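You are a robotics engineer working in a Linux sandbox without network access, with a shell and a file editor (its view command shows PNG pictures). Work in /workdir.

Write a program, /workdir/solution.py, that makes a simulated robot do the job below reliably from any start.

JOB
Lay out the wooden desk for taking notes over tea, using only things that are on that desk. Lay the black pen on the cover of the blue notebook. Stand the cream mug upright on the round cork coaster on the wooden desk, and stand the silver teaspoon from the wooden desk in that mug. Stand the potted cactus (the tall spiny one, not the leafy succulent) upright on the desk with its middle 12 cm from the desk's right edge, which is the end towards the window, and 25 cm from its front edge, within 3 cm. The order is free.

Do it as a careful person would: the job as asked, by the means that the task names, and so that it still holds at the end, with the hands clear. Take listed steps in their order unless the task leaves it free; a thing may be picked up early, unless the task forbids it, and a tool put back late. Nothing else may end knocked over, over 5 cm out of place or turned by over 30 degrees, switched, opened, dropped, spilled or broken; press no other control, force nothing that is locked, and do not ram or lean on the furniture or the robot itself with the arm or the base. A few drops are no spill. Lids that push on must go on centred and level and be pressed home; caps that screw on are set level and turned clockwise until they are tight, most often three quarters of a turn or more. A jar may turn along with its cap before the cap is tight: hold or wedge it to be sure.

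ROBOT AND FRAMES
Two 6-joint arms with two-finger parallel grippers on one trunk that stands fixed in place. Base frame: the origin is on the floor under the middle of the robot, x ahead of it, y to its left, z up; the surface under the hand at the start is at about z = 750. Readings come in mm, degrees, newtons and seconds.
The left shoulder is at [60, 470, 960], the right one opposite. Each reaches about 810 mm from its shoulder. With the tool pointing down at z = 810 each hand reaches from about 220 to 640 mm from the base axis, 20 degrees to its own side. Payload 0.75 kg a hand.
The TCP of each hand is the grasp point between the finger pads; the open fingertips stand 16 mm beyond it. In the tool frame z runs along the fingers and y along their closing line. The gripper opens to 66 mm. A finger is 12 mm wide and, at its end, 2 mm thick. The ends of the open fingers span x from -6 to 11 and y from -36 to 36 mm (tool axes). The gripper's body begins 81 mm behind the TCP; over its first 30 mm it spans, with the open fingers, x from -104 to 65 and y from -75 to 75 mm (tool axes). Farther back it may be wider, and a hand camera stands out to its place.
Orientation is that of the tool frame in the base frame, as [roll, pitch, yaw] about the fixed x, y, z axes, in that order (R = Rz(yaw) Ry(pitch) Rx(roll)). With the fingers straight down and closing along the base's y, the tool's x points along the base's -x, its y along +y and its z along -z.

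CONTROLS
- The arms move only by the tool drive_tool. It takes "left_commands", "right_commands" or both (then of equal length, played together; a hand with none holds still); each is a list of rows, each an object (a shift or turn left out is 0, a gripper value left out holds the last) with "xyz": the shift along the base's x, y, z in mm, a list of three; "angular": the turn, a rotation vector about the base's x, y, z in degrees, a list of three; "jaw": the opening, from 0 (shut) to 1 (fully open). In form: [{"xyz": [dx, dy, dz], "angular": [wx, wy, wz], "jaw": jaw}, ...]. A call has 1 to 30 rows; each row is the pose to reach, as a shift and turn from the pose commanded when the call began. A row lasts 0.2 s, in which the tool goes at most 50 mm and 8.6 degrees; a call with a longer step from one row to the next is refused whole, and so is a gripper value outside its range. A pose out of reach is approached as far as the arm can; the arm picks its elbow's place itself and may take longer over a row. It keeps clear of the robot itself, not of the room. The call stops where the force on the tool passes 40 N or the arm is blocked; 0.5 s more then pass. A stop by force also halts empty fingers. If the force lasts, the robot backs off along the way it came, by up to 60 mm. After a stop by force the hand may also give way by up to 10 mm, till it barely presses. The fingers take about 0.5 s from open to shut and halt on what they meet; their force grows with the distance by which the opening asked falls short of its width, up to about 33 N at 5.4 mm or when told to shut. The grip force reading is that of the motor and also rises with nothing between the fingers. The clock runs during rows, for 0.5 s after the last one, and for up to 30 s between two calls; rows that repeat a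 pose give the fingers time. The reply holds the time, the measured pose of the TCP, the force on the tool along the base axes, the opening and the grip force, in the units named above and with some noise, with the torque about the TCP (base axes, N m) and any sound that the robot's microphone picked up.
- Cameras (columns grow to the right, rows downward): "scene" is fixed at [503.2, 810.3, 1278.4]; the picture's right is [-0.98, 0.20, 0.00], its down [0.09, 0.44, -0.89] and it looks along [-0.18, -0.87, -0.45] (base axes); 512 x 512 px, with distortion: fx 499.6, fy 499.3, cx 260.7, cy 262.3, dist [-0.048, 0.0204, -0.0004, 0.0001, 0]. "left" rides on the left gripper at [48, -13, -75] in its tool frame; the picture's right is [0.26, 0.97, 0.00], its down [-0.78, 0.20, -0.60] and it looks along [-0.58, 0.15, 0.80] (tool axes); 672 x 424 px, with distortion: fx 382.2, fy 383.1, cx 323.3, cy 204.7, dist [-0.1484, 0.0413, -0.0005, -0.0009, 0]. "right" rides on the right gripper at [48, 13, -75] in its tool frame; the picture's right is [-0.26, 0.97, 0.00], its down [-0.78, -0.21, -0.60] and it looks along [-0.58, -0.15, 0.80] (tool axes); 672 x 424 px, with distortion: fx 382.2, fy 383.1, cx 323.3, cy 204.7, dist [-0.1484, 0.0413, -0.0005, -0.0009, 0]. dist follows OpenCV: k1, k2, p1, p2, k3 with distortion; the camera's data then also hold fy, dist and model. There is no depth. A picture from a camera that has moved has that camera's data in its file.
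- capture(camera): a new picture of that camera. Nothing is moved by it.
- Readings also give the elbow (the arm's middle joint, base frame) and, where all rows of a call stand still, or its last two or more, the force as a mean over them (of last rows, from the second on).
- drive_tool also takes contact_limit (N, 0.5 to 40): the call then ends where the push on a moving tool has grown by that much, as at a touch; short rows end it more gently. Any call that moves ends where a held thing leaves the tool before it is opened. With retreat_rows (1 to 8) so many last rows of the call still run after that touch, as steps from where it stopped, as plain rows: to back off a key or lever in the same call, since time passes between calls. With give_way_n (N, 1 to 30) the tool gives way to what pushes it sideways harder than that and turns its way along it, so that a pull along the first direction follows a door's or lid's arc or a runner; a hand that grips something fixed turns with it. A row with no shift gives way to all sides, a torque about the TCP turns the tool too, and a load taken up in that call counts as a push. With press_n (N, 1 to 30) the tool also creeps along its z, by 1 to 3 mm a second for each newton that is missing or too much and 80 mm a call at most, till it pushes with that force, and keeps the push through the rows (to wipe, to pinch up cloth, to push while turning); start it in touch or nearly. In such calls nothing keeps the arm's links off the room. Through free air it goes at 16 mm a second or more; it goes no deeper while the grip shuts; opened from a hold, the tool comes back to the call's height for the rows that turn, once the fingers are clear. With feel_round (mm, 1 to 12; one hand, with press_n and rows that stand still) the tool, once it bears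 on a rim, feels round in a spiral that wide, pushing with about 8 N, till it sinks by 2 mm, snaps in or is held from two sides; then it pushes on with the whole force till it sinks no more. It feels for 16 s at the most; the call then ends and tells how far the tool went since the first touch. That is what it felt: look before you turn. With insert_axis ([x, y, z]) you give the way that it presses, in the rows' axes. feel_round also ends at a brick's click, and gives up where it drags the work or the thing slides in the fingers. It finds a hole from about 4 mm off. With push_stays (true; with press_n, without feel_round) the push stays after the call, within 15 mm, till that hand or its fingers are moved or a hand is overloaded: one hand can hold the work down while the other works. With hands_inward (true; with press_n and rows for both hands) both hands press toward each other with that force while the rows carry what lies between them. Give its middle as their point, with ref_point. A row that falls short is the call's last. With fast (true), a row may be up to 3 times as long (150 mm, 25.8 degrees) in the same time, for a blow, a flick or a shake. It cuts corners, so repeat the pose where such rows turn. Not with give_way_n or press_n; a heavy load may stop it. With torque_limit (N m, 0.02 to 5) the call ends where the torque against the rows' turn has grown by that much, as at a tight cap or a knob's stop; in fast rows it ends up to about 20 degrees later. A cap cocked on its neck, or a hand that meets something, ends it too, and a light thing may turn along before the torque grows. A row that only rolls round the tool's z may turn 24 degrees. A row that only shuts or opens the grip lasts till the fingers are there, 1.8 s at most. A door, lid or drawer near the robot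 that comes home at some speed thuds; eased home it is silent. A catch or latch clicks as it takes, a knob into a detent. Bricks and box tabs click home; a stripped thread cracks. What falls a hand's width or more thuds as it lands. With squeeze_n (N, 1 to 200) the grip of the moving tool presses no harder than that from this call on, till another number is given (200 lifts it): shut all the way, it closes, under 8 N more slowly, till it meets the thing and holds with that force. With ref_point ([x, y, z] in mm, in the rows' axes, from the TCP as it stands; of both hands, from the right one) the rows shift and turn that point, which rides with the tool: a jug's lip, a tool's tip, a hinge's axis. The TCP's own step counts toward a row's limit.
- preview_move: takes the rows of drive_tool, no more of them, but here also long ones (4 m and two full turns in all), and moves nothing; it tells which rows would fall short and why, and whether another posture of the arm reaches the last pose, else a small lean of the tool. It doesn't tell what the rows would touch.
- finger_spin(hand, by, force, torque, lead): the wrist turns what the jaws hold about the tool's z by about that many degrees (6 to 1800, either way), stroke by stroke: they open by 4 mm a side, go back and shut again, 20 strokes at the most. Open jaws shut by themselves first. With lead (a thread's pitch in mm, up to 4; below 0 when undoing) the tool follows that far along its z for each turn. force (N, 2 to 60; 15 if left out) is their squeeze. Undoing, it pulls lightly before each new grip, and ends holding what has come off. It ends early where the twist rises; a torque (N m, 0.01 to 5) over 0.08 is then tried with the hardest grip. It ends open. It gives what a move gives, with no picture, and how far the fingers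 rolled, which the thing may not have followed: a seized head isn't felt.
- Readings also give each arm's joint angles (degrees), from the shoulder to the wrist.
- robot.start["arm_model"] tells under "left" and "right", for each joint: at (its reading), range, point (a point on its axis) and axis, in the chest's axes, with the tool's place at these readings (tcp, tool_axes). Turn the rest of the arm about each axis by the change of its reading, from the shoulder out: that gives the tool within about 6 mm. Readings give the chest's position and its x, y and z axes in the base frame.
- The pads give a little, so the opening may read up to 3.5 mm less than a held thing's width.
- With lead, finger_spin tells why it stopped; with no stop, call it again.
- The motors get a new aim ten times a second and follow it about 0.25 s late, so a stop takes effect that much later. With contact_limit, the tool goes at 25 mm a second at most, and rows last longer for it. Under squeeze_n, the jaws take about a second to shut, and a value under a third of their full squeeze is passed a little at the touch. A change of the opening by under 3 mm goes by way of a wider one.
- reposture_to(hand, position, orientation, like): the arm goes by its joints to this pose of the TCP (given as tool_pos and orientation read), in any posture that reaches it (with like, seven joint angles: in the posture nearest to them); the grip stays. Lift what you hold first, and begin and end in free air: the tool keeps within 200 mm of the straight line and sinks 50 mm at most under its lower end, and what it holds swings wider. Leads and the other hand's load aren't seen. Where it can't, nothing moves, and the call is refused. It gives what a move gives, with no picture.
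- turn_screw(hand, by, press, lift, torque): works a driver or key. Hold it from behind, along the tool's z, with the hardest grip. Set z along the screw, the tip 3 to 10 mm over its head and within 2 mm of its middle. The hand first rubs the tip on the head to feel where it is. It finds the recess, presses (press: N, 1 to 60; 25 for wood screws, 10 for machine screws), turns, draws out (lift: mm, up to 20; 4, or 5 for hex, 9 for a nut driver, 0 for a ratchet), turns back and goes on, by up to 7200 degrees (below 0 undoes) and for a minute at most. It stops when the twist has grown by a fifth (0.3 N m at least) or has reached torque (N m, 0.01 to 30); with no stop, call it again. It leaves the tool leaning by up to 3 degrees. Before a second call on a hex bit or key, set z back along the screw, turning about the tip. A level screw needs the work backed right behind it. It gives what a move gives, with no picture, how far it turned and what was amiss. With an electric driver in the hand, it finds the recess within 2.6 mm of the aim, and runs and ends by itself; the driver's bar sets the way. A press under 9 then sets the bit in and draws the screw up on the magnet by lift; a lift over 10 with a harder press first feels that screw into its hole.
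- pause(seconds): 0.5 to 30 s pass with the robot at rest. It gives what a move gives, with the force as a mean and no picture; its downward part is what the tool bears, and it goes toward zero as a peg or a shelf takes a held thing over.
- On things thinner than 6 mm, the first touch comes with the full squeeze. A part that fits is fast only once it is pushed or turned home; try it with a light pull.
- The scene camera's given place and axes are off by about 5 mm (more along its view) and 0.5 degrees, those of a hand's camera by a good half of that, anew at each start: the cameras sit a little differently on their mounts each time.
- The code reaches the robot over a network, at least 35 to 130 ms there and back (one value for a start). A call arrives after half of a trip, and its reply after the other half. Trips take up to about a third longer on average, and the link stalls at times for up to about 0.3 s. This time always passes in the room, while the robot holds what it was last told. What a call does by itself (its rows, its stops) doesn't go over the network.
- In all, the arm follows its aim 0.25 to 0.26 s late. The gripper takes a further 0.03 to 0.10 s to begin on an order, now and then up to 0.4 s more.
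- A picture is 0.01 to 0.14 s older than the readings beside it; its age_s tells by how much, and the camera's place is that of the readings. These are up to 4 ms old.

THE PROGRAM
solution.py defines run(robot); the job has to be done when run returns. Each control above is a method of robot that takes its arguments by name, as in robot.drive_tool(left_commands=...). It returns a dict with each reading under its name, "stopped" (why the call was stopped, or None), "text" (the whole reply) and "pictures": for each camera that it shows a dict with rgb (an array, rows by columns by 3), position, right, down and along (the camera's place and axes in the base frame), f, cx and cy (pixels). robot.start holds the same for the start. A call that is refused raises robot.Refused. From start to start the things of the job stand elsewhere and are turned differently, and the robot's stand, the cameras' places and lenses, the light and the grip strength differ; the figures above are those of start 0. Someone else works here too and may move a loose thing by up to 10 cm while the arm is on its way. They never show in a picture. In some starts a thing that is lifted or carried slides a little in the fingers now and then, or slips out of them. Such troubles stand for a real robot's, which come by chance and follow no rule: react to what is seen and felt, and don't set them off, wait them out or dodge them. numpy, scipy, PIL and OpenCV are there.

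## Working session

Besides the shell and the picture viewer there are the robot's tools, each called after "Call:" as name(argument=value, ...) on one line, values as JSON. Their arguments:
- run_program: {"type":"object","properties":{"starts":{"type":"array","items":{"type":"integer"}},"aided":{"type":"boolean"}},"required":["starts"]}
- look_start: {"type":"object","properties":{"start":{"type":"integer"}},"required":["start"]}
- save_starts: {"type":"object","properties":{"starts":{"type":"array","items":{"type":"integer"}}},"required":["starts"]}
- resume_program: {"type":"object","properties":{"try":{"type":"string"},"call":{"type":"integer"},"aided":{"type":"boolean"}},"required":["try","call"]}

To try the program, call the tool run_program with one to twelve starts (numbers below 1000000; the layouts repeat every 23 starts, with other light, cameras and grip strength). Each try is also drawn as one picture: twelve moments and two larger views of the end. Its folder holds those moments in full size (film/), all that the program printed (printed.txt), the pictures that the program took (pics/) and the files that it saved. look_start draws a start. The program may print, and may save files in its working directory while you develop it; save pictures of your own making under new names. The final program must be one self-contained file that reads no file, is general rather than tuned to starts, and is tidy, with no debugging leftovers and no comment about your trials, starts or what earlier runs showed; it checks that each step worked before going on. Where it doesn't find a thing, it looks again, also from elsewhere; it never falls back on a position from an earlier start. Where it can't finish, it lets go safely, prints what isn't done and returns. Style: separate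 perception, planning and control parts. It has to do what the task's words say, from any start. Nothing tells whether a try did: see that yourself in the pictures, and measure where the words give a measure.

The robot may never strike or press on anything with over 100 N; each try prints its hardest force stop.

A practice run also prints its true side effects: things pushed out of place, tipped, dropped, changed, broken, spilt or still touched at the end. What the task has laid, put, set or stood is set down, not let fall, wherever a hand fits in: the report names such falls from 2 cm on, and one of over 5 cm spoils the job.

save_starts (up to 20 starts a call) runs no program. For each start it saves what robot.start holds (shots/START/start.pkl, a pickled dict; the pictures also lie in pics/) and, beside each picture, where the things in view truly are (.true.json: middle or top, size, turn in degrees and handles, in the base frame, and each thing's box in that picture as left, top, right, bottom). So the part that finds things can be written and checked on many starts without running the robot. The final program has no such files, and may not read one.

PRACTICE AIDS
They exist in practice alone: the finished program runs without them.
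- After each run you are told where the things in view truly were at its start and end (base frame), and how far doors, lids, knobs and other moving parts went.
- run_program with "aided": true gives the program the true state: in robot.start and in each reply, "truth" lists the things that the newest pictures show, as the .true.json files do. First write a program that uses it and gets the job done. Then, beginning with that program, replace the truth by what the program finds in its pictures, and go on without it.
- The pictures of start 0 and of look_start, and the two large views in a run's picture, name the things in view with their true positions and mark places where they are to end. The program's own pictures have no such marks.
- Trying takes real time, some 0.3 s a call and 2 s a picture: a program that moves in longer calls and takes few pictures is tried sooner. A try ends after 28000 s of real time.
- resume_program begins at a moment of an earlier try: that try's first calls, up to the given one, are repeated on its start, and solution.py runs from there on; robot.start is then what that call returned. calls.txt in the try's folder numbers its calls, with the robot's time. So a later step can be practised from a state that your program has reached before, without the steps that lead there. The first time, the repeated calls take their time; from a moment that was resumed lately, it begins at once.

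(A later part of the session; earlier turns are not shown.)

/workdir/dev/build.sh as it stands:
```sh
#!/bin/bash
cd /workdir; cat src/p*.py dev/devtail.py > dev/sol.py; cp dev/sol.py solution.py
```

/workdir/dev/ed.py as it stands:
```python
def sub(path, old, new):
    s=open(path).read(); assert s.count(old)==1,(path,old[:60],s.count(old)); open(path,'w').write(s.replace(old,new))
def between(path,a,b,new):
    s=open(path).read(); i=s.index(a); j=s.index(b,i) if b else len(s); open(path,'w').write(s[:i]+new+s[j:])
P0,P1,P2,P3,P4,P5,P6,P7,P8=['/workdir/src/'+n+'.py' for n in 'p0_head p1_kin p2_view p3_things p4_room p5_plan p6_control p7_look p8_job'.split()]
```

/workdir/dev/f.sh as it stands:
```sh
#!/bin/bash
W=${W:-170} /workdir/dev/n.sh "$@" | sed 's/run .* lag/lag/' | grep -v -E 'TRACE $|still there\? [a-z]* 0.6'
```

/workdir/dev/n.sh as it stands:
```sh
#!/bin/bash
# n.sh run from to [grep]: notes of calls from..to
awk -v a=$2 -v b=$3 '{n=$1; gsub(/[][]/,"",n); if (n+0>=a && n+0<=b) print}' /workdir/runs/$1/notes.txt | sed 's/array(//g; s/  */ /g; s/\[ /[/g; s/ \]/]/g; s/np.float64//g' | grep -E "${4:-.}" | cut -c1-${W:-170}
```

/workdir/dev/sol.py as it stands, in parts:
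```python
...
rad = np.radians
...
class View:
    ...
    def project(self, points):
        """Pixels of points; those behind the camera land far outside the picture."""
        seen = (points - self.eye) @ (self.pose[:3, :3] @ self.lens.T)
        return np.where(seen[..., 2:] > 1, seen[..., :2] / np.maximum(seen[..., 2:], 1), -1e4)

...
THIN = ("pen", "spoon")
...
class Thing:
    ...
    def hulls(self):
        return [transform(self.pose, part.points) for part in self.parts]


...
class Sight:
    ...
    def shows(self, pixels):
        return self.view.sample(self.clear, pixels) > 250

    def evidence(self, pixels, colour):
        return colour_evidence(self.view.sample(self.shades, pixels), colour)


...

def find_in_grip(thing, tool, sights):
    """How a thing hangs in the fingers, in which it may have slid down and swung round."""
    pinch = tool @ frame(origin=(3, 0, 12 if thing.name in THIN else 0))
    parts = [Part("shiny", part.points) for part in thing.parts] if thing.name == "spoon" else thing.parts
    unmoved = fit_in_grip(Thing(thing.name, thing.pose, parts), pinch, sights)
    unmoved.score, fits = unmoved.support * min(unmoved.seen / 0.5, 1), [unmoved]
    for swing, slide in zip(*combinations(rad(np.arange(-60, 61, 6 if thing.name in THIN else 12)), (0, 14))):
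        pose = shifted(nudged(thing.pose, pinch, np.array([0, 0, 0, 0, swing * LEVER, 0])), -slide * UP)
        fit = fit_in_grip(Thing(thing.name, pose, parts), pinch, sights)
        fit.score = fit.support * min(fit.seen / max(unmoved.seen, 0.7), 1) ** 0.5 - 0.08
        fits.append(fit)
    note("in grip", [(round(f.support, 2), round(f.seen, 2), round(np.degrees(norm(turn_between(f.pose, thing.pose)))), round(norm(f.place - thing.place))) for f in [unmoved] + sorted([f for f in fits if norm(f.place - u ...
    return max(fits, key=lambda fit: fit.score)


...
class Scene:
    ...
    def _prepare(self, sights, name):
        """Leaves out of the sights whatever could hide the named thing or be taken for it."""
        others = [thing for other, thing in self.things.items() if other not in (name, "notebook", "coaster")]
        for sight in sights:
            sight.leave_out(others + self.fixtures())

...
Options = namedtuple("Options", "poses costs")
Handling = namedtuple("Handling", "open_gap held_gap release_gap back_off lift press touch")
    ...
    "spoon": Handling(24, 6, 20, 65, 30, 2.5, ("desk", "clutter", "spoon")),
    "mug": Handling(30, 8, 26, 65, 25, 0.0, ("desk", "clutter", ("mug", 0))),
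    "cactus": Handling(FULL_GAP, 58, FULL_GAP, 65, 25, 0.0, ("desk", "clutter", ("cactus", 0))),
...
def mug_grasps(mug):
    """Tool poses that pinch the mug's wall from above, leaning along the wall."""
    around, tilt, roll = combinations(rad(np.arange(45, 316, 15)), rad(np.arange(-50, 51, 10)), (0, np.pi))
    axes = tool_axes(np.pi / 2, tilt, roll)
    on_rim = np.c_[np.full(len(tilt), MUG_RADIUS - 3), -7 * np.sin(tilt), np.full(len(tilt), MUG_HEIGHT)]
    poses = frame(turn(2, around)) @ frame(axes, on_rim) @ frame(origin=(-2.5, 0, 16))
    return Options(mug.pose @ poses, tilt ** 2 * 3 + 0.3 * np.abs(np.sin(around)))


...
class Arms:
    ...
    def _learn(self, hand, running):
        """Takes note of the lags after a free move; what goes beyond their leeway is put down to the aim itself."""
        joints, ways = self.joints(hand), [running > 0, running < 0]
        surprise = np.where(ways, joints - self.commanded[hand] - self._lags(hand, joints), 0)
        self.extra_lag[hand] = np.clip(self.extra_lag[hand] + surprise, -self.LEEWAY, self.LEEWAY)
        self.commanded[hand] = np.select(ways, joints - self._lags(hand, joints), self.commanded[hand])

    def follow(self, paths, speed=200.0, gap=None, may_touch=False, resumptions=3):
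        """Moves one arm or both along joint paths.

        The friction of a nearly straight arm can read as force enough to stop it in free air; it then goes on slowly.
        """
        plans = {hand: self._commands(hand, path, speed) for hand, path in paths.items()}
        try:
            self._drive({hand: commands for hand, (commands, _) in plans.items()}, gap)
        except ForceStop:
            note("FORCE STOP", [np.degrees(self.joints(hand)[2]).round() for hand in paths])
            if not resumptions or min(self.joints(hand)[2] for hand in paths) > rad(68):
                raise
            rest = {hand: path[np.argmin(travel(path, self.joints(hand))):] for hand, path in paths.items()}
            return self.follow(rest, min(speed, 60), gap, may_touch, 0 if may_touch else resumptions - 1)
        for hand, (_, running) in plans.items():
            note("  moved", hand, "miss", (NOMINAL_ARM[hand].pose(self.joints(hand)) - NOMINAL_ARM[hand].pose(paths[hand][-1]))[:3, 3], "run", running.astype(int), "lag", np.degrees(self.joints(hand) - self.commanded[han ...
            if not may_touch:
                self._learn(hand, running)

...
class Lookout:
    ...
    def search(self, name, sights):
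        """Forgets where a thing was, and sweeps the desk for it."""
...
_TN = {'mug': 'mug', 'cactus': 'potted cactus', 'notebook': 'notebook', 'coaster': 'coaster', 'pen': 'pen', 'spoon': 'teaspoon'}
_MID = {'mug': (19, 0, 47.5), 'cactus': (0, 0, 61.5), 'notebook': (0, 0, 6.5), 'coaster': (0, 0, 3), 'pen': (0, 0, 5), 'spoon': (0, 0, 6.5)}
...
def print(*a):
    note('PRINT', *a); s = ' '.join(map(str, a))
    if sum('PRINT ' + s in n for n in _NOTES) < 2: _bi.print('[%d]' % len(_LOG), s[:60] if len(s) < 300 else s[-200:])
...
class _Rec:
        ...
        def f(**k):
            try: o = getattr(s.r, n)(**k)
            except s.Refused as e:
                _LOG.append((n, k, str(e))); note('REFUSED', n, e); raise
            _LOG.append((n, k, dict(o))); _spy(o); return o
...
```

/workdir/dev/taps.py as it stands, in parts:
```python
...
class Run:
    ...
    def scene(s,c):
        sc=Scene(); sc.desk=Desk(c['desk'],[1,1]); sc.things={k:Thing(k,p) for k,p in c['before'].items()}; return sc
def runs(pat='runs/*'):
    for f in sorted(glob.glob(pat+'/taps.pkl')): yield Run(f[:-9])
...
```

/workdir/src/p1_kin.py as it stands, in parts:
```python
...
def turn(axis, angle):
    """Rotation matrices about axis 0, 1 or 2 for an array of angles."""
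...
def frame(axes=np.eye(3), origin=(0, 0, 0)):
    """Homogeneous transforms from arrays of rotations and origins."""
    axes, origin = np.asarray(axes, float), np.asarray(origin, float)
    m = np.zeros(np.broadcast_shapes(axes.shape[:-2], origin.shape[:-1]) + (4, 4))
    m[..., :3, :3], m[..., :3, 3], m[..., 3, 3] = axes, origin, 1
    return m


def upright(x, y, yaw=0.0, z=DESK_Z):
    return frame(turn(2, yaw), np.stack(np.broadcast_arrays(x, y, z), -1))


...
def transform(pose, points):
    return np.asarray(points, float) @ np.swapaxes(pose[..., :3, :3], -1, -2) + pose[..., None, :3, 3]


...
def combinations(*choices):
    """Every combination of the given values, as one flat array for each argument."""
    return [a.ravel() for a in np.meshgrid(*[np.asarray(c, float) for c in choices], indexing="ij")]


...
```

```bash
cd /workdir && python3 - <<'E'
import sys; sys.path.insert(0,'dev')
from ed import *
between(P6,'        self.extra_lag[hand] = np.clip(self.extra_lag[hand] + surprise','    def follow','''        extra = self.extra_lag[hand] + 0.8 * surprise + 0.6 * surprise[::-1]
        self.extra_lag[hand] = np.clip(extra, -self.LEEWAY, self.LEEWAY)
        self.commanded[hand] = self.commanded[hand] + np.select(ways, extra - self.extra_lag[hand])

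''')
sub(P3,'''def find_in_grip(''','''def colour_fill(thing, sights):
    """How well the pictures show the thing's colours within its outline, from 0 to 1."""
    shares = []
    for part, hull in zip(thing.parts, thing.hulls()):
        total, count = 6.0, 10.0
        points = np.random.default_rng(0).dirichlet(np.full(len(hull), 2 / len(hull)), 60) @ hull
        for sight in sights if part.telling else ():
            pixels = sight.view.project(points)
            total += np.sum(sight.shows(pixels) * sight.evidence(pixels, part.colour))
            count += np.sum(sight.shows(pixels))
        shares.append(total / count)
    return np.mean(shares)


def find_in_grip(''')
E
dev/build.sh; cat > dev/gr2.py <<'E'
from taps import *
for r in runs(*sys.argv[2:]):
    for c in r.calls:
        if c['fn']!='find_held' or c['name'] not in sys.argv[1].split(',') or r.d.endswith('013_start20'): continue
        n=c['name']; tr=c['truth'].get(sol._TN[n]); out=[]
        if not tr: continue
        err=lambda P:(np.array(tr['centre'])-transform(P,[sol._MID[n]])[0]).round().astype(int)
        for ids in (c['ids'],c['ids'][:1]):
            sc=r.scene(c); S=[r.sight(i) for i in ids]; sc._prepare(S,n); f=find_in_grip(sc.things[n],c['tool'],S)
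            out+=[err(f.pose),'%.2f %.2f f%.2f'%(f.support,f.seen,colour_fill(f,S))]
        print(r.d[5:],c['call'],n,err(c['before'][n]),*out)
E
python3 dev/gr2.py mug,cactus 'runs/01[45]*'
```

```text
014_start11 110 mug [ -5 -11  -3] [-2  0 -1] 0.69 0.93 f0.62 [ -5 -15   1] 0.28 0.14 f0.47
014_start11 116 mug [-1  0 -1] [-2  0 -1] 0.74 0.91 f0.65 [ -4 -17  14] 0.30 0.25 f0.58
014_start11 165 cactus [-2  2  0] [-2  3  1] 0.46 0.70 f0.58 [-3  3  1] 0.28 0.44 f0.50
014_start11 169 cactus [-2  2  2] [-2  2  0] 0.60 0.94 f0.29 [-2  1  0] 0.66 0.43 f0.25
014_start11 175 cactus [-2  2  1] [-3  2  0] 0.64 0.93 f0.27 [-4  3  0] 0.76 0.44 f0.44
014_start15 96 mug [ 7 -5  0] [ 2  0 -2] 0.52 0.97 f0.73 [-16   1   4] 0.68 0.29 f0.64
014_start15 102 mug [ 3  0 -2] [ 3  1 -2] 0.56 0.98 f0.75 [-21   5  16] 0.62 0.32 f0.64
014_start15 150 cactus [-2 -2  5] [-3 -1  0] 0.72 0.65 f0.62 [-3 -4  1] 0.71 0.39 f0.62
014_start15 156 cactus [-4 -1  1] [-4 -1  0] 0.63 0.75 f0.59 [  1 -11  10] 0.80 0.35 f0.82
014_start20 86 mug [-3  3  0] [-3  1  0] 0.58 1.04 f0.73 [-3  2  2] 0.72 0.37 f0.72
014_start20 92 mug [-3  1  0] [-2  0  0] 0.65 1.07 f0.73 [-1 -1 -1] 0.66 0.70 f0.74
014_start20 170 cactus [-2  3  7] [0 1 0] 0.70 0.80 f0.78 [-2  3  1] 0.73 0.43 f0.59
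014_start20 176 cactus [0 1 0] [-2  3  0] 0.73 0.79 f0.74 [-3  2 -1] 0.76 0.32 f0.68
014_start3 88 mug [ 8 -4 -3] [-3  3  3] 0.58 1.23 f0.74 [ 1 -2 -1] 0.76 0.41 f0.56
014_start3 95 mug [-3  3  3] [-1  2  0] 0.79 0.45 f0.55 [-1  2  0] 0.79 0.45 f0.55
014_start3 99 mug [1 6 2] [-5  8 -1] 0.47 1.29 f0.72 [-11  17  12] 0.83 0.69 f0.52
014_start3 105 mug [-5  7  1] [-6  7  3] 0.52 1.33 f0.73 [-1 -1 -1] 0.86 0.43 f0.55
014_start3 155 cactus [-3  7  0] [-2  4  1] 0.68 0.74 f0.67 [-2  5  1] 0.77 0.43 f0.61
014_start3 161 cactus [-2  4  1] [-2  4  0] 0.51 0.83 f0.66 [  6 -16  22] 0.61 0.73 f0.58
014_start4 79 mug [3 2 1] [-1  2  0] 0.63 0.83 f0.67 [-15  -2   7] 0.82 0.19 f0.76
014_start4 85 mug [-1  2  0] [ 0  2 -1] 0.66 0.86 f0.66 [-21  -4  16] 0.90 0.21 f0.76
014_start4 154 cactus [ -1   1 -10] [-1 -2  0] 0.60 0.69 f0.62 [-1  0  1] 0.29 0.30 f0.43
014_start4 160 cactus [-1 -1 -1] [-1  0 -1] 0.60 0.71 f0.62 [-1 -1  0] 0.89 0.44 f0.84
014_start8 77 mug [ 7 -5 -4] [-1 -3  1] 0.64 0.90 f0.76 [-9  0 10] 0.62 0.41 f0.73
014_start8 83 mug [-1 -4  2] [-1 -3  1] 0.67 0.95 f0.77 [-1 -3  0] 0.69 0.30 f0.74
014_start8 136 cactus [0 1 0] [-1  3 -1] 0.70 0.72 f0.73 [-1  2  0] 0.73 0.39 f0.68
014_start8 142 cactus [0 3 0] [ 1  3 -1] 0.68 0.67 f0.74 [1 2 0] 0.81 0.30 f0.78
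014_start8 146 cactus [ 1  4 -1] [1 4 0] 0.78 0.73 f0.69 [ 1  4 -1] 0.70 0.37 f0.70
014_start8 152 cactus [2 3 0] [ 2  2 -1] 0.71 0.73 f0.67 [2 2 0] 0.89 0.34 f0.75
015_start0 75 mug [-2 -5  0] [-2 -3  2] 0.70 0.91 f0.71 [-2 -3 -1] 0.80 0.25 f0.71
015_start0 81 mug [-3 -3  2] [-2 -1 -1] 0.67 0.86 f0.72 [-4 17 14] 0.63 0.36 f0.74
015_start0 137 cactus [-1  0  0] [ 0 -2  1] 0.54 0.67 f0.75 [-1  1  1] 0.52 0.35 f0.59
015_start0 143 cactus [ 1 -2  0] [ 0  0 -1] 0.56 0.58 f0.69 [ 0 -2  0] 0.63 0.33 f0.66
015_start10 76 mug [-10   7   0] [-6  0  0] 0.71 1.06 f0.76 [-6  0  0] 0.67 0.32 f0.74
015_start10 82 mug [-6  0  0] [-5  0  0] 0.71 1.03 f0.76 [-4 -3 -2] 0.82 0.72 f0.77
015_start10 137 cactus [-1 -1  0] [-3  1  0] 0.62 0.72 f0.64 [-2 -1  1] 0.50 0.40 f0.57
015_start10 143 cactus [-2  1  0] [-2  1 -1] 0.52 0.74 f0.65 [ 12 -19  25] 0.70 0.63 f0.49
015_start12 77 mug [ 6 -4 -1] [ 3 -2 -1] 0.75 1.18 f0.62 [ 3 -2  0] 0.86 0.49 f0.59
015_start12 83 mug [ 3 -3 -1] [ 3 -3 -1] 0.71 1.22 f0.68 [ 4 -5 -2] 0.68 0.72 f0.71
015_start12 134 cactus [ 1 -3  0] [ 0 -1  0] 0.78 0.76 f0.75 [ 0 -2  0] 0.72 0.45 f0.77
015_start12 140 cactus [ 0 -1  0] [ 1 -1  0] 0.72 0.75 f0.71 [ 0 -2 -1] 0.87 0.32 f0.77
015_start2 78 mug [ 4 -8  3] [-2 -6 -2] 0.72 0.80 f0.77 [-4  4  5] 0.89 0.22 f0.75
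015_start2 84 mug [-2 -6 -2] [-1 -5  0] 0.71 0.92 f0.76 [-1 -6 -1] 0.70 0.82 f0.75
015_start2 144 cactus [1 1 0] [1 2 0] 0.63 0.56 f0.75 [1 1 0] 0.65 0.29 f0.71
015_start2 150 cactus [1 2 0] [ 1  2 -1] 0.56 0.49 f0.73 [3 0 3] 0.65 0.23 f0.74
015_start2 154 cactus [ 0  2 -1] [0 3 0] 0.61 0.62 f0.73 [1 2 0] 0.64 0.29 f0.71
015_start2 160 cactus [ 0  4 11] [2 3 0] 0.61 0.49 f0.70 [-2  0 39] 0.52 0.30 f0.53
015_start2 164 cactus [1 3 0] [2 2 1] 0.71 0.65 f0.65 [3 0 1] 0.75 0.43 f0.60
015_start2 170 cactus [1 2 4] [1 3 0] 0.66 0.53 f0.59 [15 -9 21] 0.75 0.39 f0.58
015_start4 75 mug [ -5 -10 -15] [-3 -1 -3] 0.59 0.87 f0.63 [-2 11 -7] 0.67 0.17 f0.72
015_start4 77 mug [-2 -1 -3] [-3 -3 -1] 0.54 1.67 f0.64 [ 0 26 12] 0.70 0.19 f0.70
015_start4 83 mug [-2 -3 -1] [-2 -2 -2] 0.59 0.86 f0.65 [ 0 23  4] 0.53 0.25 f0.74
015_start4 141 cactus [ 0 -1  1] [-3  2  0] 0.49 0.58 f0.55 [-2  0  0] 0.29 0.32 f0.47
015_start4 147 cactus [-2  2  1] [-1  1 -1] 0.52 0.51 f0.59 [-2  2  0] 0.91 0.24 f0.75
015_start5 86 mug [ 7  0 -1] [ 4  3 -1] 0.80 1.11 f0.76 [ 4  0 -1] 0.80 0.40 f0.59
015_start5 92 mug [4 3 0] [ 3  3 -1] 0.81 1.16 f0.76 [-2 21  6] 0.79 0.67 f0.59
015_start5 143 cactus [4 0 2] [2 1 1] 0.88 0.65 f0.79 [2 1 1] 0.86 0.30 f0.73
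015_start5 149 cactus [2 2 0] [ 2  1 -1] 0.75 0.57 f0.85 [ 23 -11  11] 0.62 0.46 f0.57
```

```bash
cd /workdir && python3 - <<'E'
import sys,glob,re; sys.path.insert(0,'dev')
from ed import *
between(P3,'def colour_fill','def find_in_grip','')
for name in ('mug','cactus','pen','spoon'):
  for r in sorted(glob.glob('runs/01[345]_start*')):
    N=open(r+'/notes.txt').read().split('\n')
    for i,l in enumerate(N):
        if 'gripped '+name in l:
            H=[x for x in N[i:i+14] if 'TRUE held' in x][:3]
            print(name[0],l.split()[3],'>',*[x.split()[-1]+'(%.0f)'%float(re.search(r'off \[(.*?)\]',x)[1].split()[2]) for x in H],end=' | ')
  print()
E
```

```text
m 4.0 > 4.0(1) 4.0(0) 4.0(1) | m 6.0 > 6.0(0) 6.0(-1) 5.7(-1) | m 9.9 > 8.4(3) 8.4(2) 8.4(3) | m 4.8 > 4.8(0) 4.8(0) 4.8(0) | m 9.3 > 8.1(-1) 7.2(-0) 6.9(-0) | m 6.0 > 6.0(-0) 6.0(-2) 6.0(-2) | m 5.7 > 5.6(-1) 5.6(-1) 5.6(-1) | m 5.2 > 5.0(-0) 5.0(0) 5.0(-0) | m 12.6 > 8.5(-4) 8.5(-4) 0.0(-46) | m 7.4 > 5.9(-3) 5.9(-4) 5.9(-4) | m 11.0 > 8.6(0) 0.0(-36) | m 6.7 > 6.5(-0) 6.5(-1) 6.5(-1) | m 4.2 > 4.2(0) 4.2(1) 4.2(-0) | m 11.2 > 8.6(-3) 8.6(-4) 8.6(-3) | m 8.9 > 8.8(2) 8.8(2) 8.6(2) | m 7.6 > 6.2(-2) 6.2(-3) 6.2(-4) | m 7.1 > 7.1(-1) 7.1(-0) 7.1(-1) | m 5.1 > 5.1(1) 5.1(0) 5.1(0) | m 8.5 > 8.5(-0) 8.5(-2) 8.4(-1) | m 4.3 > 4.3(3) 4.3(3) 4.3(3) | m 8.6 > 5.8(-18) 4.9(-15) 4.8(-15) | m 10.5 > 8.6(-2) 8.6(-1) 8.6(-1) | 
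c 50.0 > 50.0(0) 49.6(-1) 50.0(-0) | c 51.6 > 51.6(0) 51.6(0) 49.2(5) | c 50.7 > 50.7(-0) 50.7(1) 50.7(-0) | c 50.1 > 50.1(-0) 50.0(-0) 50.1(-1) | c 50.4 > 50.4(0) 50.4(0) 50.4(0) | c 51.1 > 51.1(-0) 51.1(0) 51.1(0) | c 51.3 > 51.3(1) 51.3(0) 49.7(5) | c 50.7 > 50.7(0) 50.7(0) 48.9(7) | c 50.4 > 50.4(0) 50.4(0) 50.4(0) | c 50.8 > 50.8(1) 50.8(1) 52.6(-10) | c 51.0 > 50.8(-0) 50.8(-0) 51.0(-1) | c 49.6 > 49.6(-0) 49.6(0) 49.6(0) | c 50.1 > 50.1(-0) 50.1(-0) 50.1(-0) | c 50.8 > 50.8(0) 50.8(0) 50.7(-1) | c 50.9 > 50.9(1) 50.9(1) 50.9(1) | c 51.1 > 51.1(0) 51.1(1) 50.6(1) | c 50.7 > 50.7(1) 50.7(1) 50.7(2) | 
p 0.0 > | p 8.4 > 8.4(0) 8.4(0) 8.4(1) | p 8.7 > 8.7(0) 8.7(0) 8.7(1) | p 8.7 > 8.7(-0) 8.7(0) 8.7(0) | p 8.7 > 8.7(0) 8.7(0) 8.7(1) | p 8.6 > 8.6(1) 8.6(1) 8.6(0) | p 8.9 > 8.9(0) 8.9(1) 8.9(-1) | p 8.6 > 8.6(0) 8.6(-0) 8.6(-1) | p 8.7 > 8.7(0) 8.7(1) 8.7(0) | p 8.6 > 8.6(-0) 8.6(0) 8.6(0) | p 8.8 > 8.8(0) 8.8(0) 8.8(1) | p 8.6 > 8.6(0) 8.6(0) 8.6(0) | p 8.7 > 8.7(-0) 8.7(0) 8.7(0) | p 8.7 > 8.7(-0) 8.7(0) 8.7(0) | p 9.0 > 9.0(0) 9.0(1) 9.0(0) | p 8.7 > 8.7(0) 8.7(0) 8.7(0) | p 9.1 > 9.1(1) 9.1(-0) 9.0(0) | p 8.6 > 8.6(0) 8.6(0) 8.6(0) | 
s 0.0 > 0.0(1) | s 0.0 > 0.0(0) | s 0.0 > 0.0(1) | s 0.0 > 0.0(1) | s 7.2 > 7.2(1) 7.2(1) 7.2(-2) | s 0.0 > 0.0(0) | s 7.2 > 7.2(2) 7.2(2) 7.2(-1) | s 4.2 > 4.2(1) 4.2(1) 4.2(0) | s 7.1 > 7.1(1) 7.1(1) 7.1(-5) | s 7.9 > 7.9(1) 7.9(1) 7.9(-1) | s 7.0 > 7.0(1) 7.0(1) 7.0(-4) | s 8.1 > 8.1(1) 8.1(0) 8.1(-1) | s 7.2 > 7.2(1) 7.2(1) 7.2(0) | s 7.5 > 7.5(1) 7.5(1) 7.5(-1) | s 7.6 > 7.6(1) 7.6(1) 7.6(-4) | s 7.7 > 0.0(-10) 0.0(-10) | s 7.0 > 6.8(1) 6.7(1) 6.7(-1) | s 7.0 > 7.0(2) 7.0(2) 7.0(-3) | s 7.8 > 7.8(-0) 7.8(1) 7.8(-0) | s 7.2 > 7.2(1) 7.2(0) 7.2(-0) | s 8.3 > 8.3(1) 8.3(1) 8.3(-2) | s 8.1 > 8.1(0) 8.1(1) 8.1(-3) | s 7.3 > 7.3(2) 7.3(1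) 7.3(-1) | s 7.4 > 7.4(1) 7.4(0) 7.4(-0) | 
```

```bash
cd /workdir && for r in runs/01[345]_start*; do grep -E "pick |gripped mug" $r/notes.txt | grep -B1 "gripped mug" | grep -v '^--' | paste - - | sed 's/  */ /g' | awk -v r=${r#runs/} '{print r, $0}' | cut -c1-130; done; dev/f.sh 014_start11 68 90 'TRUE|gripped'
```

```text
013_start1 [82] pick left tilt 10.0 [-13.21 33.73 79.68] 0.8	[87] gripped mug 4.0 [-0.48 -1.8 1.72]
013_start20 [71] pick right tilt 30.0 [-27.84 -23.77 82.39] 2.2	[77] gripped mug 6.0 [-0.7 1.25 0.56]
013_start20 [91] pick right tilt 40.0 [-20.01 -30.9 84.35] 2.8	[100] gripped mug 9.9 [-2.94 -1.53 -4.62]
013_start20 [203] pick right tilt 30.0 [-27.84 -23.77 82.39] 2.3	[212] gripped mug 4.8 [ 2.74 8.74 15.07]
013_start20 [231] pick right tilt 40.0 [-27.33 -24.67 84.35] 2.8	[240] gripped mug 9.3 [-4.72 0.39 -4.74]
013_start6 [69] pick left tilt 30.0 [-30.17 -20.74 82.39] 1.7	[77] gripped mug 6.0 [-0.09 -1.08 1.18]
013_start7 [79] pick right tilt 10.0 [-36. 0.9 78.81] 0.7	[88] gripped mug 5.7 [-0.24 1.76 1.2 ]
013_start9 [60] pick right tilt 20.0 [-36.18 -4.08 80.82] 1.4	[69] gripped mug 5.2 [3.79 0.92 5.16]
014_start11 [77] pick left tilt 40.0 [14.65 33.11 81.14] 4.9	[85] gripped mug 12.6 [1.32 0.74 0.73]
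014_start11 [98] pick left tilt 40.0 [-16.76 32.78 84.35] 4.1	[104] gripped mug 7.4 [0.29 0.85 0.78]
014_start15 [59] pick left tilt 40.0 [ 3.87 -36. 81.14] 4.0	[69] gripped mug 11.0 [0.93 0.84 1.83]
014_start15 [80] pick left tilt 40.0 [-36. 7.7 84.35] 4.1	[90] gripped mug 6.7 [ 0.06 -2.08 5.72]
014_start20 [74] pick right tilt 0.0 [-34.13 11.73 79. ] 0.5	[80] gripped mug 4.2 [-0.96 -0.03 -0.89]
014_start3 [72] pick left tilt 40.0 [-35.77 -5.58 81.14] 3.9	[82] gripped mug 11.2 [ 0.66 -2.6 2.07]
014_start4 [62] pick left tilt 40.0 [-35.03 -11.33 84.35] 3.7	[72] gripped mug 8.9 [-1.67 0.57 -1.73]
014_start8 [61] pick left tilt 40.0 [-16.76 -32.78 84.35] 3.4	[71] gripped mug 7.6 [-0.66 -0.39 1.77]
015_start0 [59] pick left tilt 30.0 [-33.05 -15.76 82.39] 1.7	[69] gripped mug 7.1 [-0.31 0.06 -0.29]
015_start10 [60] pick right tilt 30.0 [-36. 6.67 82.39] 1.6	[70] gripped mug 5.1 [ 6.65 -0.2 3.2 ]
015_start12 [61] pick right tilt 30.0 [-35.38 7.06 79.89] 1.6	[71] gripped mug 8.5 [1.27 2.51 1.45]
015_start2 [63] pick right tilt 20.0 [-21.62 -29.29 80.82] 1.4	[72] gripped mug 4.3 [0.12 3.24 3.3 ]
015_start4 [59] pick left tilt 40.0 [-35.03 -11.33 84.35] 3.7	[69] gripped mug 8.6 [-0.53 -0.25 -0.12]
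015_start5 [70] pick left tilt 40.0 [-33.77 13.06 81.14] 3.7	[80] gripped mug 10.5 [-1.72 -2.48 2.37]
[68] TRUE held pen [439.0, 320.0, 768.0] off [-4.5 -2.6 -0.2] in tool [2.6 4.4 0.3] tilt 1 believed 0 gap 8.9
[69] TRUE held pen [439.0, 320.0, 768.0] off [-4.5 -2.6 -0.2] in tool [2.6 4.5 0.3] tilt 0 believed 0 gap 23.7
[85] TRUE mug [639.0, 88.0, 798.0] yaw 150.0 tilt 3 was [642.0, 88.0, 797.0]
[85] gripped mug 12.6 [1.32 0.74 0.73]
[86] TRUE held mug [644.0, 84.0, 800.0] off [1. -4.6 -3.6] in tool [1. 1.6 5.6] tilt 8 believed 0 gap 8.5
[87] TRUE held mug [646.0, 83.0, 819.0] off [1.7 -4.8 -4.4] in tool [0.9 1.2 6.6] tilt 8 believed 0 gap 8.5
[88] TRUE held mug [610.0, 56.0, 797.0] off [57.8 3.3 -46.3] in tool [-29. -56.6 38.1] tilt 0 believed 2 gap 0.0
```

```bash
cd /workdir && python3 - <<'E'
import sys; sys.path.insert(0,'dev')
from ed import *
sub(P3,'''    for swing, slide in zip(*combinations(rad(np.arange(-60, 61, 6 if thing.name in THIN else 12)), (0, 14))):
''','''    swings = range(-60, 61, 6) if thing.name in THIN else range(-24, 25, 12) if unmoved.seen > 0.5 else ()
    for swing, slide in itertools.product(rad(swings), (0, 14) if thing.name != "cactus" else (-14, 0, 14)):
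''')
sub(P5,'''    poses = frame(turn(2, around)) @ frame(axes, on_rim) @ frame(origin=(-2.5, 0, 16))
    return Options(mug.pose @ poses, tilt ** 2 * 3 + 0.3 * np.abs(np.sin(around)))''','''    broad_edge_down = np.maximum(axes[:, 2, 0], 0)
    poses = frame(turn(2, around)) @ frame(axes, on_rim) @ upright(-2.5, 0, z=16 - 6 * broad_edge_down)
    return Options(mug.pose @ poses, tilt ** 2 * 3 + broad_edge_down + 0.3 * np.abs(np.sin(around)))''')
sub(P5,'"mug": Handling(30, 8, 26, 65, 25,','"mug": Handling(30, 8, 26, 65, 30,')
E
dev/build.sh; python3 dev/gr2.py mug,cactus 'runs/015*' | awk '{$1="";print}' | sed 's/  */ /g' | head -0; sed -i "s/'%.2f %.2f f%.2f'%(f.support,f.seen,colour_fill(f,S))/'%.2f'%f.score/" dev/gr2.py; python3 dev/gr2.py mug,cactus 'runs/015_start[24]' | sed 's/  */ /g'; cat dev/t10.py
```

```text
015_start2 78 mug [ 4 -8 3] [-2 -6 -2] 0.72 [-4 -3 8] 0.23
015_start2 84 mug [-2 -6 -2] [-1 -5 0] 0.71 [-1 -6 -1] 0.70
015_start2 144 cactus [1 1 0] [1 2 0] 0.63 [1 1 0] 0.38
015_start2 150 cactus [1 2 0] [ 1 2 -1] 0.55 [2 2 0] 0.26
015_start2 154 cactus [ 0 2 -1] [0 3 0] 0.61 [1 2 0] 0.37
015_start2 160 cactus [ 0 4 11] [2 3 0] 0.60 [0 5 3] 0.20
015_start2 164 cactus [1 3 0] [2 2 1] 0.71 [3 0 1] 0.64
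015_start2 170 cactus [1 2 4] [1 3 0] 0.66 [0 4 0] 0.29
015_start4 75 mug [ -5 -10 -15] [-3 -1 -3] 0.59 [ -4 -9 -16] 0.10
015_start4 77 mug [-2 -1 -3] [-3 -3 -1] 0.54 [-3 -2 -3] 0.13
015_start4 83 mug [-2 -3 -1] [-2 -2 -2] 0.59 [-3 -3 -1] 0.11
015_start4 141 cactus [ 0 -1 1] [-3 2 0] 0.49 [-2 0 0] 0.18
015_start4 147 cactus [-2 2 1] [-1 1 -1] 0.52 [-2 2 0] 0.43
# offline planning test on true layouts
from t8 import *
import json,glob
def truescene(st):
    tr={}
    for f in glob.glob(f'shots/{st}/pics/*.true.json')+glob.glob(f'shots/{st+23}/pics/*.true.json'):
        for t in json.load(open(f))['things']:
            if not(t['name']=='coaster' and 'top' in t or t['name']=='teaspoon' and t['centre'][2]>780): tr[t['name']]=t
    sc=Scene(); D=tpose(tr,'desk window end'); sc.desk=Desk(D,[1,1])
    sc.monitor=Thing('monitor',D@upright(500,232,np.arctan2(-.49,.87),0),[block('blue',(-4,0,65),(32,524,380))])
    for n in TN: sc.things[n]=Thing(n,tpose(tr,TN[n]))
    return sc
def space(h,sc): return Space(h,NOMINAL_ARM[h],sc,arm_spheres(NOMINAL_ARM[other_hand(h)],posture(other_hand(h),REST)))
if __name__=='__main__':
  for st in range(23):
    try: sc=truescene(st)
    except KeyError as e: print(st,'missing',e); continue
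    o=[]; t=time.time()
    for n in ORDER:
        S=[space(h,sc) for h in HANDS]; R={h:posture(h,REST) for h in HANDS}
        p=best_pick(S,n,final_places(n,sc),R); pre=''
        if p is None or p.cost>AWKWARD+1:
            hw=halfway_places(S,n,final_places(n,sc),R); f=hw and best_pick(S,n,hw,R)
            pre='[direct %s via %s]'%(p and round(p.cost,1),f and (f.hand[0],round(f.cost,1),f.put.goal[:2,3].round(),f.lifts[-1].round()))
            if f:
                sc.things[n]=Thing(n,f.put.goal); p=best_pick([space(h,sc) for h in HANDS],n,final_places(n,sc),R)
        o.append('%s %s%s'%(n,pre,'NONE' if p is None else '%s %.1f t%2.0f/%2.0f %s%s'%(p.hand[0],p.cost,np.degrees(np.arccos(-p.grasp[2,2])),np.degrees(np.arccos(min(1,-p.put.release[2,2]))),'%3.0f'%(inverse(sc.things[n].pose)@p.grasp@[3,0,16*(n in THIN),1])[0 if n in THIN else 2],'*' if len(p.lifts)>2 else ' ')))
        sc.things[n]=Thing(n,p.put.goal if p else final_places(n,sc).poses[0])
    print('%2d'%st,' | '.join(o),'%.1fs'%(time.time()-t))Traceback (most recent call last):
  File "/workdir/dev/gr2.py", line 10, in <module>
    out+=[err(f.pose),'%.2f %.2f f%.2f'%(f.support,f.seen,colour_fill(f,S))]
                                                          ^^^^^^^^^^^
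NameError: name 'colour_fill' is not defined. Did you mean: 'colour_cast'?
```

Call:
run_program(starts=[13,14,16,17,18,19,21,22], aided=true)

```text
start 13: the program ran to its end; ended at 323 s after 158 calls; force stops 2, the hardest at 40 N; side effects: none; picture: runs/016_start13/film.png
truly, at the start (base frame, mm): potted cactus middle [692.0, -217.0, 811.0], turned 109.0 degrees; desk window end top [370.0, -80.0, 750.0], turned -90.0 degrees; pen middle [462.0, 91.0, 755.0], turned -161.0 degrees; notebook middle [367.0, 289.0, 756.0], turned -31.0 degrees; mug middle [617.0, -72.0, 797.0], turned 91.0 degrees; coaster top [472.0, -5.0, 756.0], turned -178.0 degrees; teaspoon middle [302.0, 32.0, 757.0], turned 179.0 degrees; coaster middle [472.0, -5.0, 753.0], turned -178.0 degrees
truly, at the end (base frame, mm): potted cactus middle [474.0, -170.0, 811.0], turned 171.0 degrees; desk window end top [370.0, -80.0, 750.0], turned -90.0 degrees; pen middle [363.0, 285.0, 768.0], turned -123.0 degrees; notebook middle [367.0, 289.0, 756.0], turned -31.0 degrees; mug middle [469.0, 18.0, 803.0], turned 100.0 degrees; coaster top [472.0, -4.0, 756.0], turned -178.0 degrees; teaspoon middle [491.0, -3.0, 825.0], turned -178.0 degrees
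truly, parts that move: menu mouse button slides from 0 (shut) to 1 (open) mm: -0 at the start, -0 to -0 on the way, -0 at the end; main mouse button slides from 0 (shut) to 1 (open) mm: -0 at the start, -0 to -0 on the way, -0 at the end; scroll wheel turns from 0 (shut) to 360 (open) degrees: -0 at the start, -0 to -0 on the way, -0 at the end; night mode button slides from 0 (shut) to 1 (open) mm: -0 at the start, -0 to -0 on the way, -0 at the end; monitor power button slides from 0 (shut) to 1 (open) mm: -0 at the start, -0 to -0 on the way, -0 at the end; monitor screen turns from 0 (shut) to 20 (open) degrees: -0.1 at the start, -0.1 to -0.1 on the way, -0.1 at the end; monitor neck turns from 0 (shut) to -30 (open) degrees: 0 at the start, 0 to 0 on the way, 0 at the end
cpu 71 calls 158

start 14: the program ran to its end; ended at 416 s after 184 calls; force stops 2, the hardest at 40 N; side effects: none; picture: runs/016_start14/film.png
truly, at the start (base frame, mm): potted cactus middle [710.0, -340.0, 811.0], turned -81.0 degrees; desk window end top [320.0, -180.0, 750.0], turned -90.0 degrees; pen middle [408.0, -9.0, 755.0], turned 177.0 degrees; notebook middle [340.0, 149.0, 756.0], turned -146.0 degrees; mug middle [603.0, -70.0, 797.0], turned -41.0 degrees; coaster top [328.0, -111.0, 756.0], turned -78.0 degrees; teaspoon middle [281.0, -310.0, 757.0], turned -175.0 degrees; coaster middle [328.0, -111.0, 753.0], turned -78.0 degrees; night mode button middle [675.0, -139.0, 888.0], slid to -0.0 (shut 0.0, open 1.0); monitor power button middle [675.0, -139.0, 865.0], slid to -0.0 (shut 0.0, open 1.0); mouse battery cover middle [618.0, 298.0, 778.0], turned -102.0 degrees
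truly, at the end (base frame, mm): potted cactus middle [423.0, -262.0, 811.0], turned 12.0 degrees; desk window end top [320.0, -180.0, 750.0], turned -90.0 degrees; pen middle [344.0, 143.0, 768.0], turned -54.0 degrees; notebook middle [340.0, 149.0, 756.0], turned -146.0 degrees; mug middle [329.0, -132.0, 803.0], turned -86.0 degrees; coaster top [328.0, -111.0, 756.0], turned -78.0 degrees; teaspoon middle [319.0, -98.0, 824.0], turned -56.0 degrees; mouse battery cover middle [618.0, 298.0, 778.0], turned -102.0 degrees
truly, parts that move: night mode button slides from 0 (shut) to 1 (open) mm: -0 at the start, -0 to -0 on the way, -0 at the end; monitor power button slides from 0 (shut) to 1 (open) mm: -0 at the start, -0 to -0 on the way, -0 at the end; main mouse button slides from 0 (shut) to 1 (open) mm: -0 at the start, -0 to -0 on the way, -0 at the end; scroll wheel turns from 0 (shut) to 360 (open) degrees: -0 at the start, -0 to -0 on the way, -0 at the end; menu mouse button slides from 0 (shut) to 1 (open) mm: -0 at the start, -0 to -0 on the way, -0 at the end; left arrow key slides from 0 (shut) to 1 (open) mm: -0 at the start, -0 to -0 on the way, -0 at the end; home key slides from 0 (shut) to 1 (open) mm: -0 at the start, -0 to -0 on the way, -0 at the end; second shift key slides from 0 (shut) to 1 (open) mm: -0 at the start, -0 to -0 on the way, -0 at the end
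[80] mug: things have been moved
cpu 93 calls 184

start 16: the program ran to its end; ended at 365 s after 170 calls; force stops 0; side effects: none; picture: runs/016_start16/film.png
truly, at the start (base frame, mm): potted cactus middle [541.0, -275.0, 811.0], turned 76.0 degrees; desk window end top [320.0, -180.0, 750.0], turned -90.0 degrees; pen middle [320.0, -121.0, 755.0], turned 132.0 degrees; notebook middle [294.0, 212.0, 756.0], turned -12.0 degrees; mug middle [579.0, -22.0, 797.0], turned 73.0 degrees; coaster top [440.0, -120.0, 756.0], turned -90.0 degrees; teaspoon middle [305.0, -264.0, 757.0], turned -143.0 degrees; coaster middle [440.0, -120.0, 753.0], turned -90.0 degrees; night mode button middle [675.0, -139.0, 888.0], slid to -0.0 (shut 0.0, open 1.0); monitor power button middle [675.0, -139.0, 865.0], slid to -0.0 (shut 0.0, open 1.0); mouse battery cover middle [618.0, 298.0, 778.0], turned -102.0 degrees
truly, at the end (base frame, mm): potted cactus middle [423.0, -265.0, 811.0], turned 106.0 degrees; desk window end top [320.0, -180.0, 750.0], turned -90.0 degrees; pen middle [295.0, 208.0, 768.0], turned -103.0 degrees; notebook middle [294.0, 212.0, 756.0], turned -12.0 degrees; mug middle [426.0, -107.0, 803.0], turned 142.0 degrees; coaster top [440.0, -120.0, 756.0], turned -90.0 degrees; teaspoon middle [435.0, -101.0, 824.0], turned -71.0 degrees
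truly, parts that move: night mode button slides from 0 (shut) to 1 (open) mm: -0 at the start, -0 to -0 on the way, -0 at the end; monitor power button slides from 0 (shut) to 1 (open) mm: -0 at the start, -0 to -0 on the way, -0 at the end; main mouse button slides from 0 (shut) to 1 (open) mm: -0 at the start, -0 to -0 on the way, -0 at the end; scroll wheel turns from 0 (shut) to 360 (open) degrees: -0 at the start, -0 to -0 on the way, -0 at the end; menu mouse button slides from 0 (shut) to 1 (open) mm: -0 at the start, -0 to -0 on the way, -0 at the end; down arrow key slides from 0 (shut) to 1 (open) mm: -0 at the start, -0 to -0 on the way, -0 at the end; up arrow key slides from 0 (shut) to 1 (open) mm: -0 at the start, -0 to -0 on the way, -0 at the end; left arrow key slides from 0 (shut) to 1 (open) mm: -0 at the start, -0 to -0 on the way, -0 at the end
cpu 78 calls 170

start 17: the program ran to its end; ended at 304 s after 152 calls; force stops 0; side effects: none; picture: runs/016_start17/film.png
truly, at the start (base frame, mm): potted cactus middle [611.0, -307.0, 811.0], turned -60.0 degrees; desk window end top [370.0, -180.0, 750.0], turned -90.0 degrees; pen middle [260.0, -57.0, 755.0], turned -87.0 degrees; notebook middle [397.0, 215.0, 756.0], turned 87.0 degrees; mug middle [558.0, 27.0, 797.0], turned -44.0 degrees; coaster top [397.0, -113.0, 756.0], turned 177.0 degrees; teaspoon middle [287.0, -299.0, 757.0], turned -74.0 degrees; coaster middle [397.0, -113.0, 753.0], turned 177.0 degrees
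truly, at the end (base frame, mm): potted cactus middle [475.0, -265.0, 811.0], turned -15.0 degrees; desk window end top [370.0, -180.0, 750.0], turned -90.0 degrees; pen middle [397.0, 218.0, 768.0], turned -3.0 degrees; notebook middle [397.0, 215.0, 756.0], turned 87.0 degrees; mug middle [403.0, -135.0, 803.0], turned -70.0 degrees; coaster top [397.0, -113.0, 756.0], turned 177.0 degrees; teaspoon middle [394.0, -101.0, 825.0], turned -74.0 degrees
truly, parts that move: main mouse button slides from 0 (shut) to 1 (open) mm: -0 at the start, -0 to -0 on the way, -0 at the end; scroll wheel turns from 0 (shut) to 360 (open) degrees: -0 at the start, -0 to -0 on the way, -0 at the end; menu mouse button slides from 0 (shut) to 1 (open) mm: -0 at the start, -0 to -0 on the way, -0 at the end; touchpad slides from 0 (shut) to 1 (open) mm: -0 at the start, -0 to -0 on the way, -0 at the end; night mode button slides from 0 (shut) to 1 (open) mm: -0 at the start, -0 to -0 on the way, -0 at the end; monitor power button slides from 0 (shut) to 1 (open) mm: -0 at the start, -0 to -0 on the way, -0 at the end; monitor screen turns from 0 (shut) to 20 (open) degrees: -0.1 at the start, -0.1 to -0.1 on the way, -0.1 at the end
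cpu 69 calls 152

start 18: the program ran to its end; ended at 393 s after 211 calls; force stops 4, the hardest at 40 N; side effects: none; picture: runs/016_start18/film.png
truly, at the start (base frame, mm): potted cactus middle [580.0, -164.0, 811.0], turned 79.0 degrees; desk window end top [370.0, -80.0, 750.0], turned -90.0 degrees; pen middle [274.0, 93.0, 755.0], turned 10.0 degrees; notebook middle [427.0, 276.0, 756.0], turned -3.0 degrees; mug middle [668.0, 138.0, 797.0], turned -162.0 degrees; coaster top [379.0, -4.0, 756.0], turned -4.0 degrees; teaspoon middle [350.0, -157.0, 757.0], turned -137.0 degrees; coaster middle [379.0, -4.0, 753.0], turned -4.0 degrees
truly, at the end (base frame, mm): potted cactus middle [476.0, -160.0, 811.0], turned 108.0 degrees; desk window end top [370.0, -80.0, 750.0], turned -90.0 degrees; pen middle [436.0, 267.0, 768.0], turned 87.0 degrees; notebook middle [427.0, 276.0, 756.0], turned -3.0 degrees; mug middle [362.0, -3.0, 803.0], turned 170.0 degrees; coaster top [379.0, -4.0, 756.0], turned -4.0 degrees; teaspoon middle [372.0, 12.0, 826.0], turned -56.0 degrees
truly, parts that move: menu mouse button slides from 0 (shut) to 1 (open) mm: -0 at the start, -0 to -0 on the way, -0 at the end; main mouse button slides from 0 (shut) to 1 (open) mm: -0 at the start, -0 to -0 on the way, -0 at the end; scroll wheel turns from 0 (shut) to 360 (open) degrees: -0 at the start, -0 to -0 on the way, -0 at the end; night mode button slides from 0 (shut) to 1 (open) mm: -0 at the start, -0 to -0 on the way, -0 at the end; monitor power button slides from 0 (shut) to 1 (open) mm: -0 at the start, -0 to -0 on the way, -0 at the end; monitor screen turns from 0 (shut) to 20 (open) degrees: -0.1 at the start, -0.1 to -0.1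 on the way, -0.1 at the end; monitor neck turns from 0 (shut) to -30 (open) degrees: 0 at the start, 0 to 0 on the way, 0 at the end
[78] mug: stopped in row 4 (left hand): the force on the tool pas
cpu 78 calls 211

start 19: the program ran to its end; ended at 438 s after 203 calls; force stops 1, the hardest at 40 N; side effects: none; picture: runs/016_start19/film.png
truly, at the start (base frame, mm): potted cactus middle [642.0, -142.0, 811.0], turned -9.0 degrees; desk window end top [270.0, -80.0, 750.0], turned -90.0 degrees; pen middle [247.0, 28.0, 755.0], turned -99.0 degrees; notebook middle [356.0, 329.0, 756.0], turned -86.0 degrees; mug middle [511.0, 81.0, 797.0], turned 113.0 degrees; coaster top [376.0, 29.0, 756.0], turned 93.0 degrees; teaspoon middle [229.0, -131.0, 757.0], turned 27.0 degrees; coaster middle [376.0, 29.0, 753.0], turned 93.0 degrees; mouse battery cover middle [568.0, 398.0, 778.0], turned -102.0 degrees; monitor screen middle [763.0, 169.0, 970.0], turned to -0.1 degrees (shut 0.0, open 20.0)
truly, at the end (base frame, mm): potted cactus middle [376.0, -163.0, 811.0], turned 66.0 degrees; desk window end top [270.0, -80.0, 750.0], turned -90.0 degrees; pen middle [356.0, 328.0, 768.0], turned -176.0 degrees; notebook middle [356.0, 329.0, 756.0], turned -86.0 degrees; mug middle [377.0, 44.0, 803.0], turned 96.0 degrees; coaster top [376.0, 28.0, 756.0], turned 94.0 degrees; teaspoon middle [403.0, 27.0, 828.0], turned -178.0 degrees; computer mouse middle [591.0, 393.0, 764.0], turned -102.0 degrees; mouse mat middle [601.0, 401.0, 751.0], turned -99.0 degrees
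truly, parts that move: monitor screen turns from 0 (shut) to 20 (open) degrees: -0.1 at the start, -0.1 to -0.1 on the way, -0.1 at the end; main mouse button slides from 0 (shut) to 1 (open) mm: -0 at the start, -0 to -0 on the way, -0 at the end; menu mouse button slides from 0 (shut) to 1 (open) mm: -0 at the start, -0 to -0 on the way, -0 at the end; scroll wheel turns from 0 (shut) to 360 (open) degrees: -0 at the start, -0 to -0 on the way, -0 at the end; right arrow key slides from 0 (shut) to 1 (open) mm: -0 at the start, -0 to -0 on the way, -0 at the end; end key slides from 0 (shut) to 1 (open) mm: -0 at the start, -0 to -0 on the way, -0 at the end; down arrow key slides from 0 (shut) to 1 (open) mm: -0 at the start, -0 to -0 on the way, -0 at the end; night mode button slides from 0 (shut) to 1 (open) mm: -0 at the start, -0 to -0 on the way, -0 at the end
[128] spoon: stopped in row 13 (left hand): the held thing left th
cpu 102 calls 203

start 21: the program ran to its end; ended at 298 s after 150 calls; force stops 0; side effects: none; picture: runs/016_start21/film.png
truly, at the start (base frame, mm): potted cactus middle [700.0, -312.0, 811.0], turned 6.0 degrees; desk window end top [370.0, -180.0, 750.0], turned -90.0 degrees; pen middle [303.0, -44.0, 755.0], turned 104.0 degrees; notebook middle [438.0, 225.0, 756.0], turned -2.0 degrees; mug middle [625.0, 60.0, 797.0], turned -55.0 degrees; coaster top [464.0, -80.0, 756.0], turned 27.0 degrees; teaspoon middle [323.0, -219.0, 757.0], turned -150.0 degrees; coaster middle [464.0, -80.0, 753.0], turned 27.0 degrees
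truly, at the end (base frame, mm): potted cactus middle [467.0, -269.0, 811.0], turned 7.0 degrees; desk window end top [370.0, -180.0, 750.0], turned -90.0 degrees; pen middle [445.0, 233.0, 768.0], turned 88.0 degrees; notebook middle [438.0, 225.0, 756.0], turned -2.0 degrees; mug middle [466.0, -102.0, 803.0], turned -83.0 degrees; coaster top [465.0, -81.0, 756.0], turned 27.0 degrees; teaspoon middle [481.0, -89.0, 824.0], turned 160.0 degrees
truly, parts that move: main mouse button slides from 0 (shut) to 1 (open) mm: -0 at the start, -0 to -0 on the way, -0 at the end; scroll wheel turns from 0 (shut) to 360 (open) degrees: -0 at the start, -0 to -0 on the way, -0 at the end; menu mouse button slides from 0 (shut) to 1 (open) mm: -0 at the start, -0 to -0 on the way, -0 at the end; touchpad slides from 0 (shut) to 1 (open) mm: -0 at the start, -0 to -0 on the way, -0 at the end; night mode button slides from 0 (shut) to 1 (open) mm: -0 at the start, -0 to -0 on the way, -0 at the end; monitor power button slides from 0 (shut) to 1 (open) mm: -0 at the start, -0 to -0 on the way, -0 at the end; monitor screen turns from 0 (shut) to 20 (open) degrees: -0.1 at the start, -0.1 to -0.1 on the way, -0.1 at the end; monitor neck turns from 0 (shut) to -30 (open) degrees: 0 at the start, 0 to 0 on the way, 0 at the end
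cpu 69 calls 150

start 22: the program ran to its end; ended at 361 s after 176 calls; force stops 1, the hardest at 40 N; side effects: none; picture: runs/016_start22/film.png
truly, at the start (base frame, mm): potted cactus middle [642.0, -244.0, 811.0], turned -100.0 degrees; desk window end top [370.0, -180.0, 750.0], turned -90.0 degrees; pen middle [326.0, -107.0, 755.0], turned -124.0 degrees; notebook middle [349.0, 212.0, 756.0], turned -34.0 degrees; mug middle [602.0, 69.0, 797.0], turned -1.0 degrees; coaster top [466.0, -31.0, 756.0], turned 109.0 degrees; teaspoon middle [307.0, -268.0, 757.0], turned 85.0 degrees; coaster middle [466.0, -31.0, 753.0], turned 109.0 degrees
truly, at the end (base frame, mm): potted cactus middle [470.0, -264.0, 811.0], turned -56.0 degrees; desk window end top [370.0, -180.0, 750.0], turned -90.0 degrees; pen middle [357.0, 201.0, 768.0], turned -125.0 degrees; notebook middle [348.0, 213.0, 756.0], turned -34.0 degrees; mug middle [484.0, -40.0, 803.0], turned -22.0 degrees; coaster top [466.0, -31.0, 756.0], turned 109.0 degrees; teaspoon middle [487.0, -28.0, 826.0], turned -169.0 degrees
truly, parts that move: main mouse button slides from 0 (shut) to 1 (open) mm: -0 at the start, -0 to -0 on the way, -0 at the end; scroll wheel turns from 0 (shut) to 360 (open) degrees: -0 at the start, -0 to -0 on the way, -0 at the end; menu mouse button slides from 0 (shut) to 1 (open) mm: -0 at the start, -0 to -0 on the way, -0 at the end; right arrow key slides from 0 (shut) to 1 (open) mm: -0 at the start, -0 to -0 on the way, -0 at the end; end key slides from 0 (shut) to 1 (open) mm: -0 at the start, -0 to -0 on the way, -0 at the end; touchpad slides from 0 (shut) to 1 (open) mm: -0 at the start, -0 to -0 on the way, -0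 at the end; night mode button slides from 0 (shut) to 1 (open) mm: -0 at the start, -0 to -0 on the way, -0 at the end; monitor power button slides from 0 (shut) to 1 (open) mm: -0 at the start, -0 to -0 on the way, -0 at the end
[101] spoon: it has been moved
cpu 82 calls 176
```

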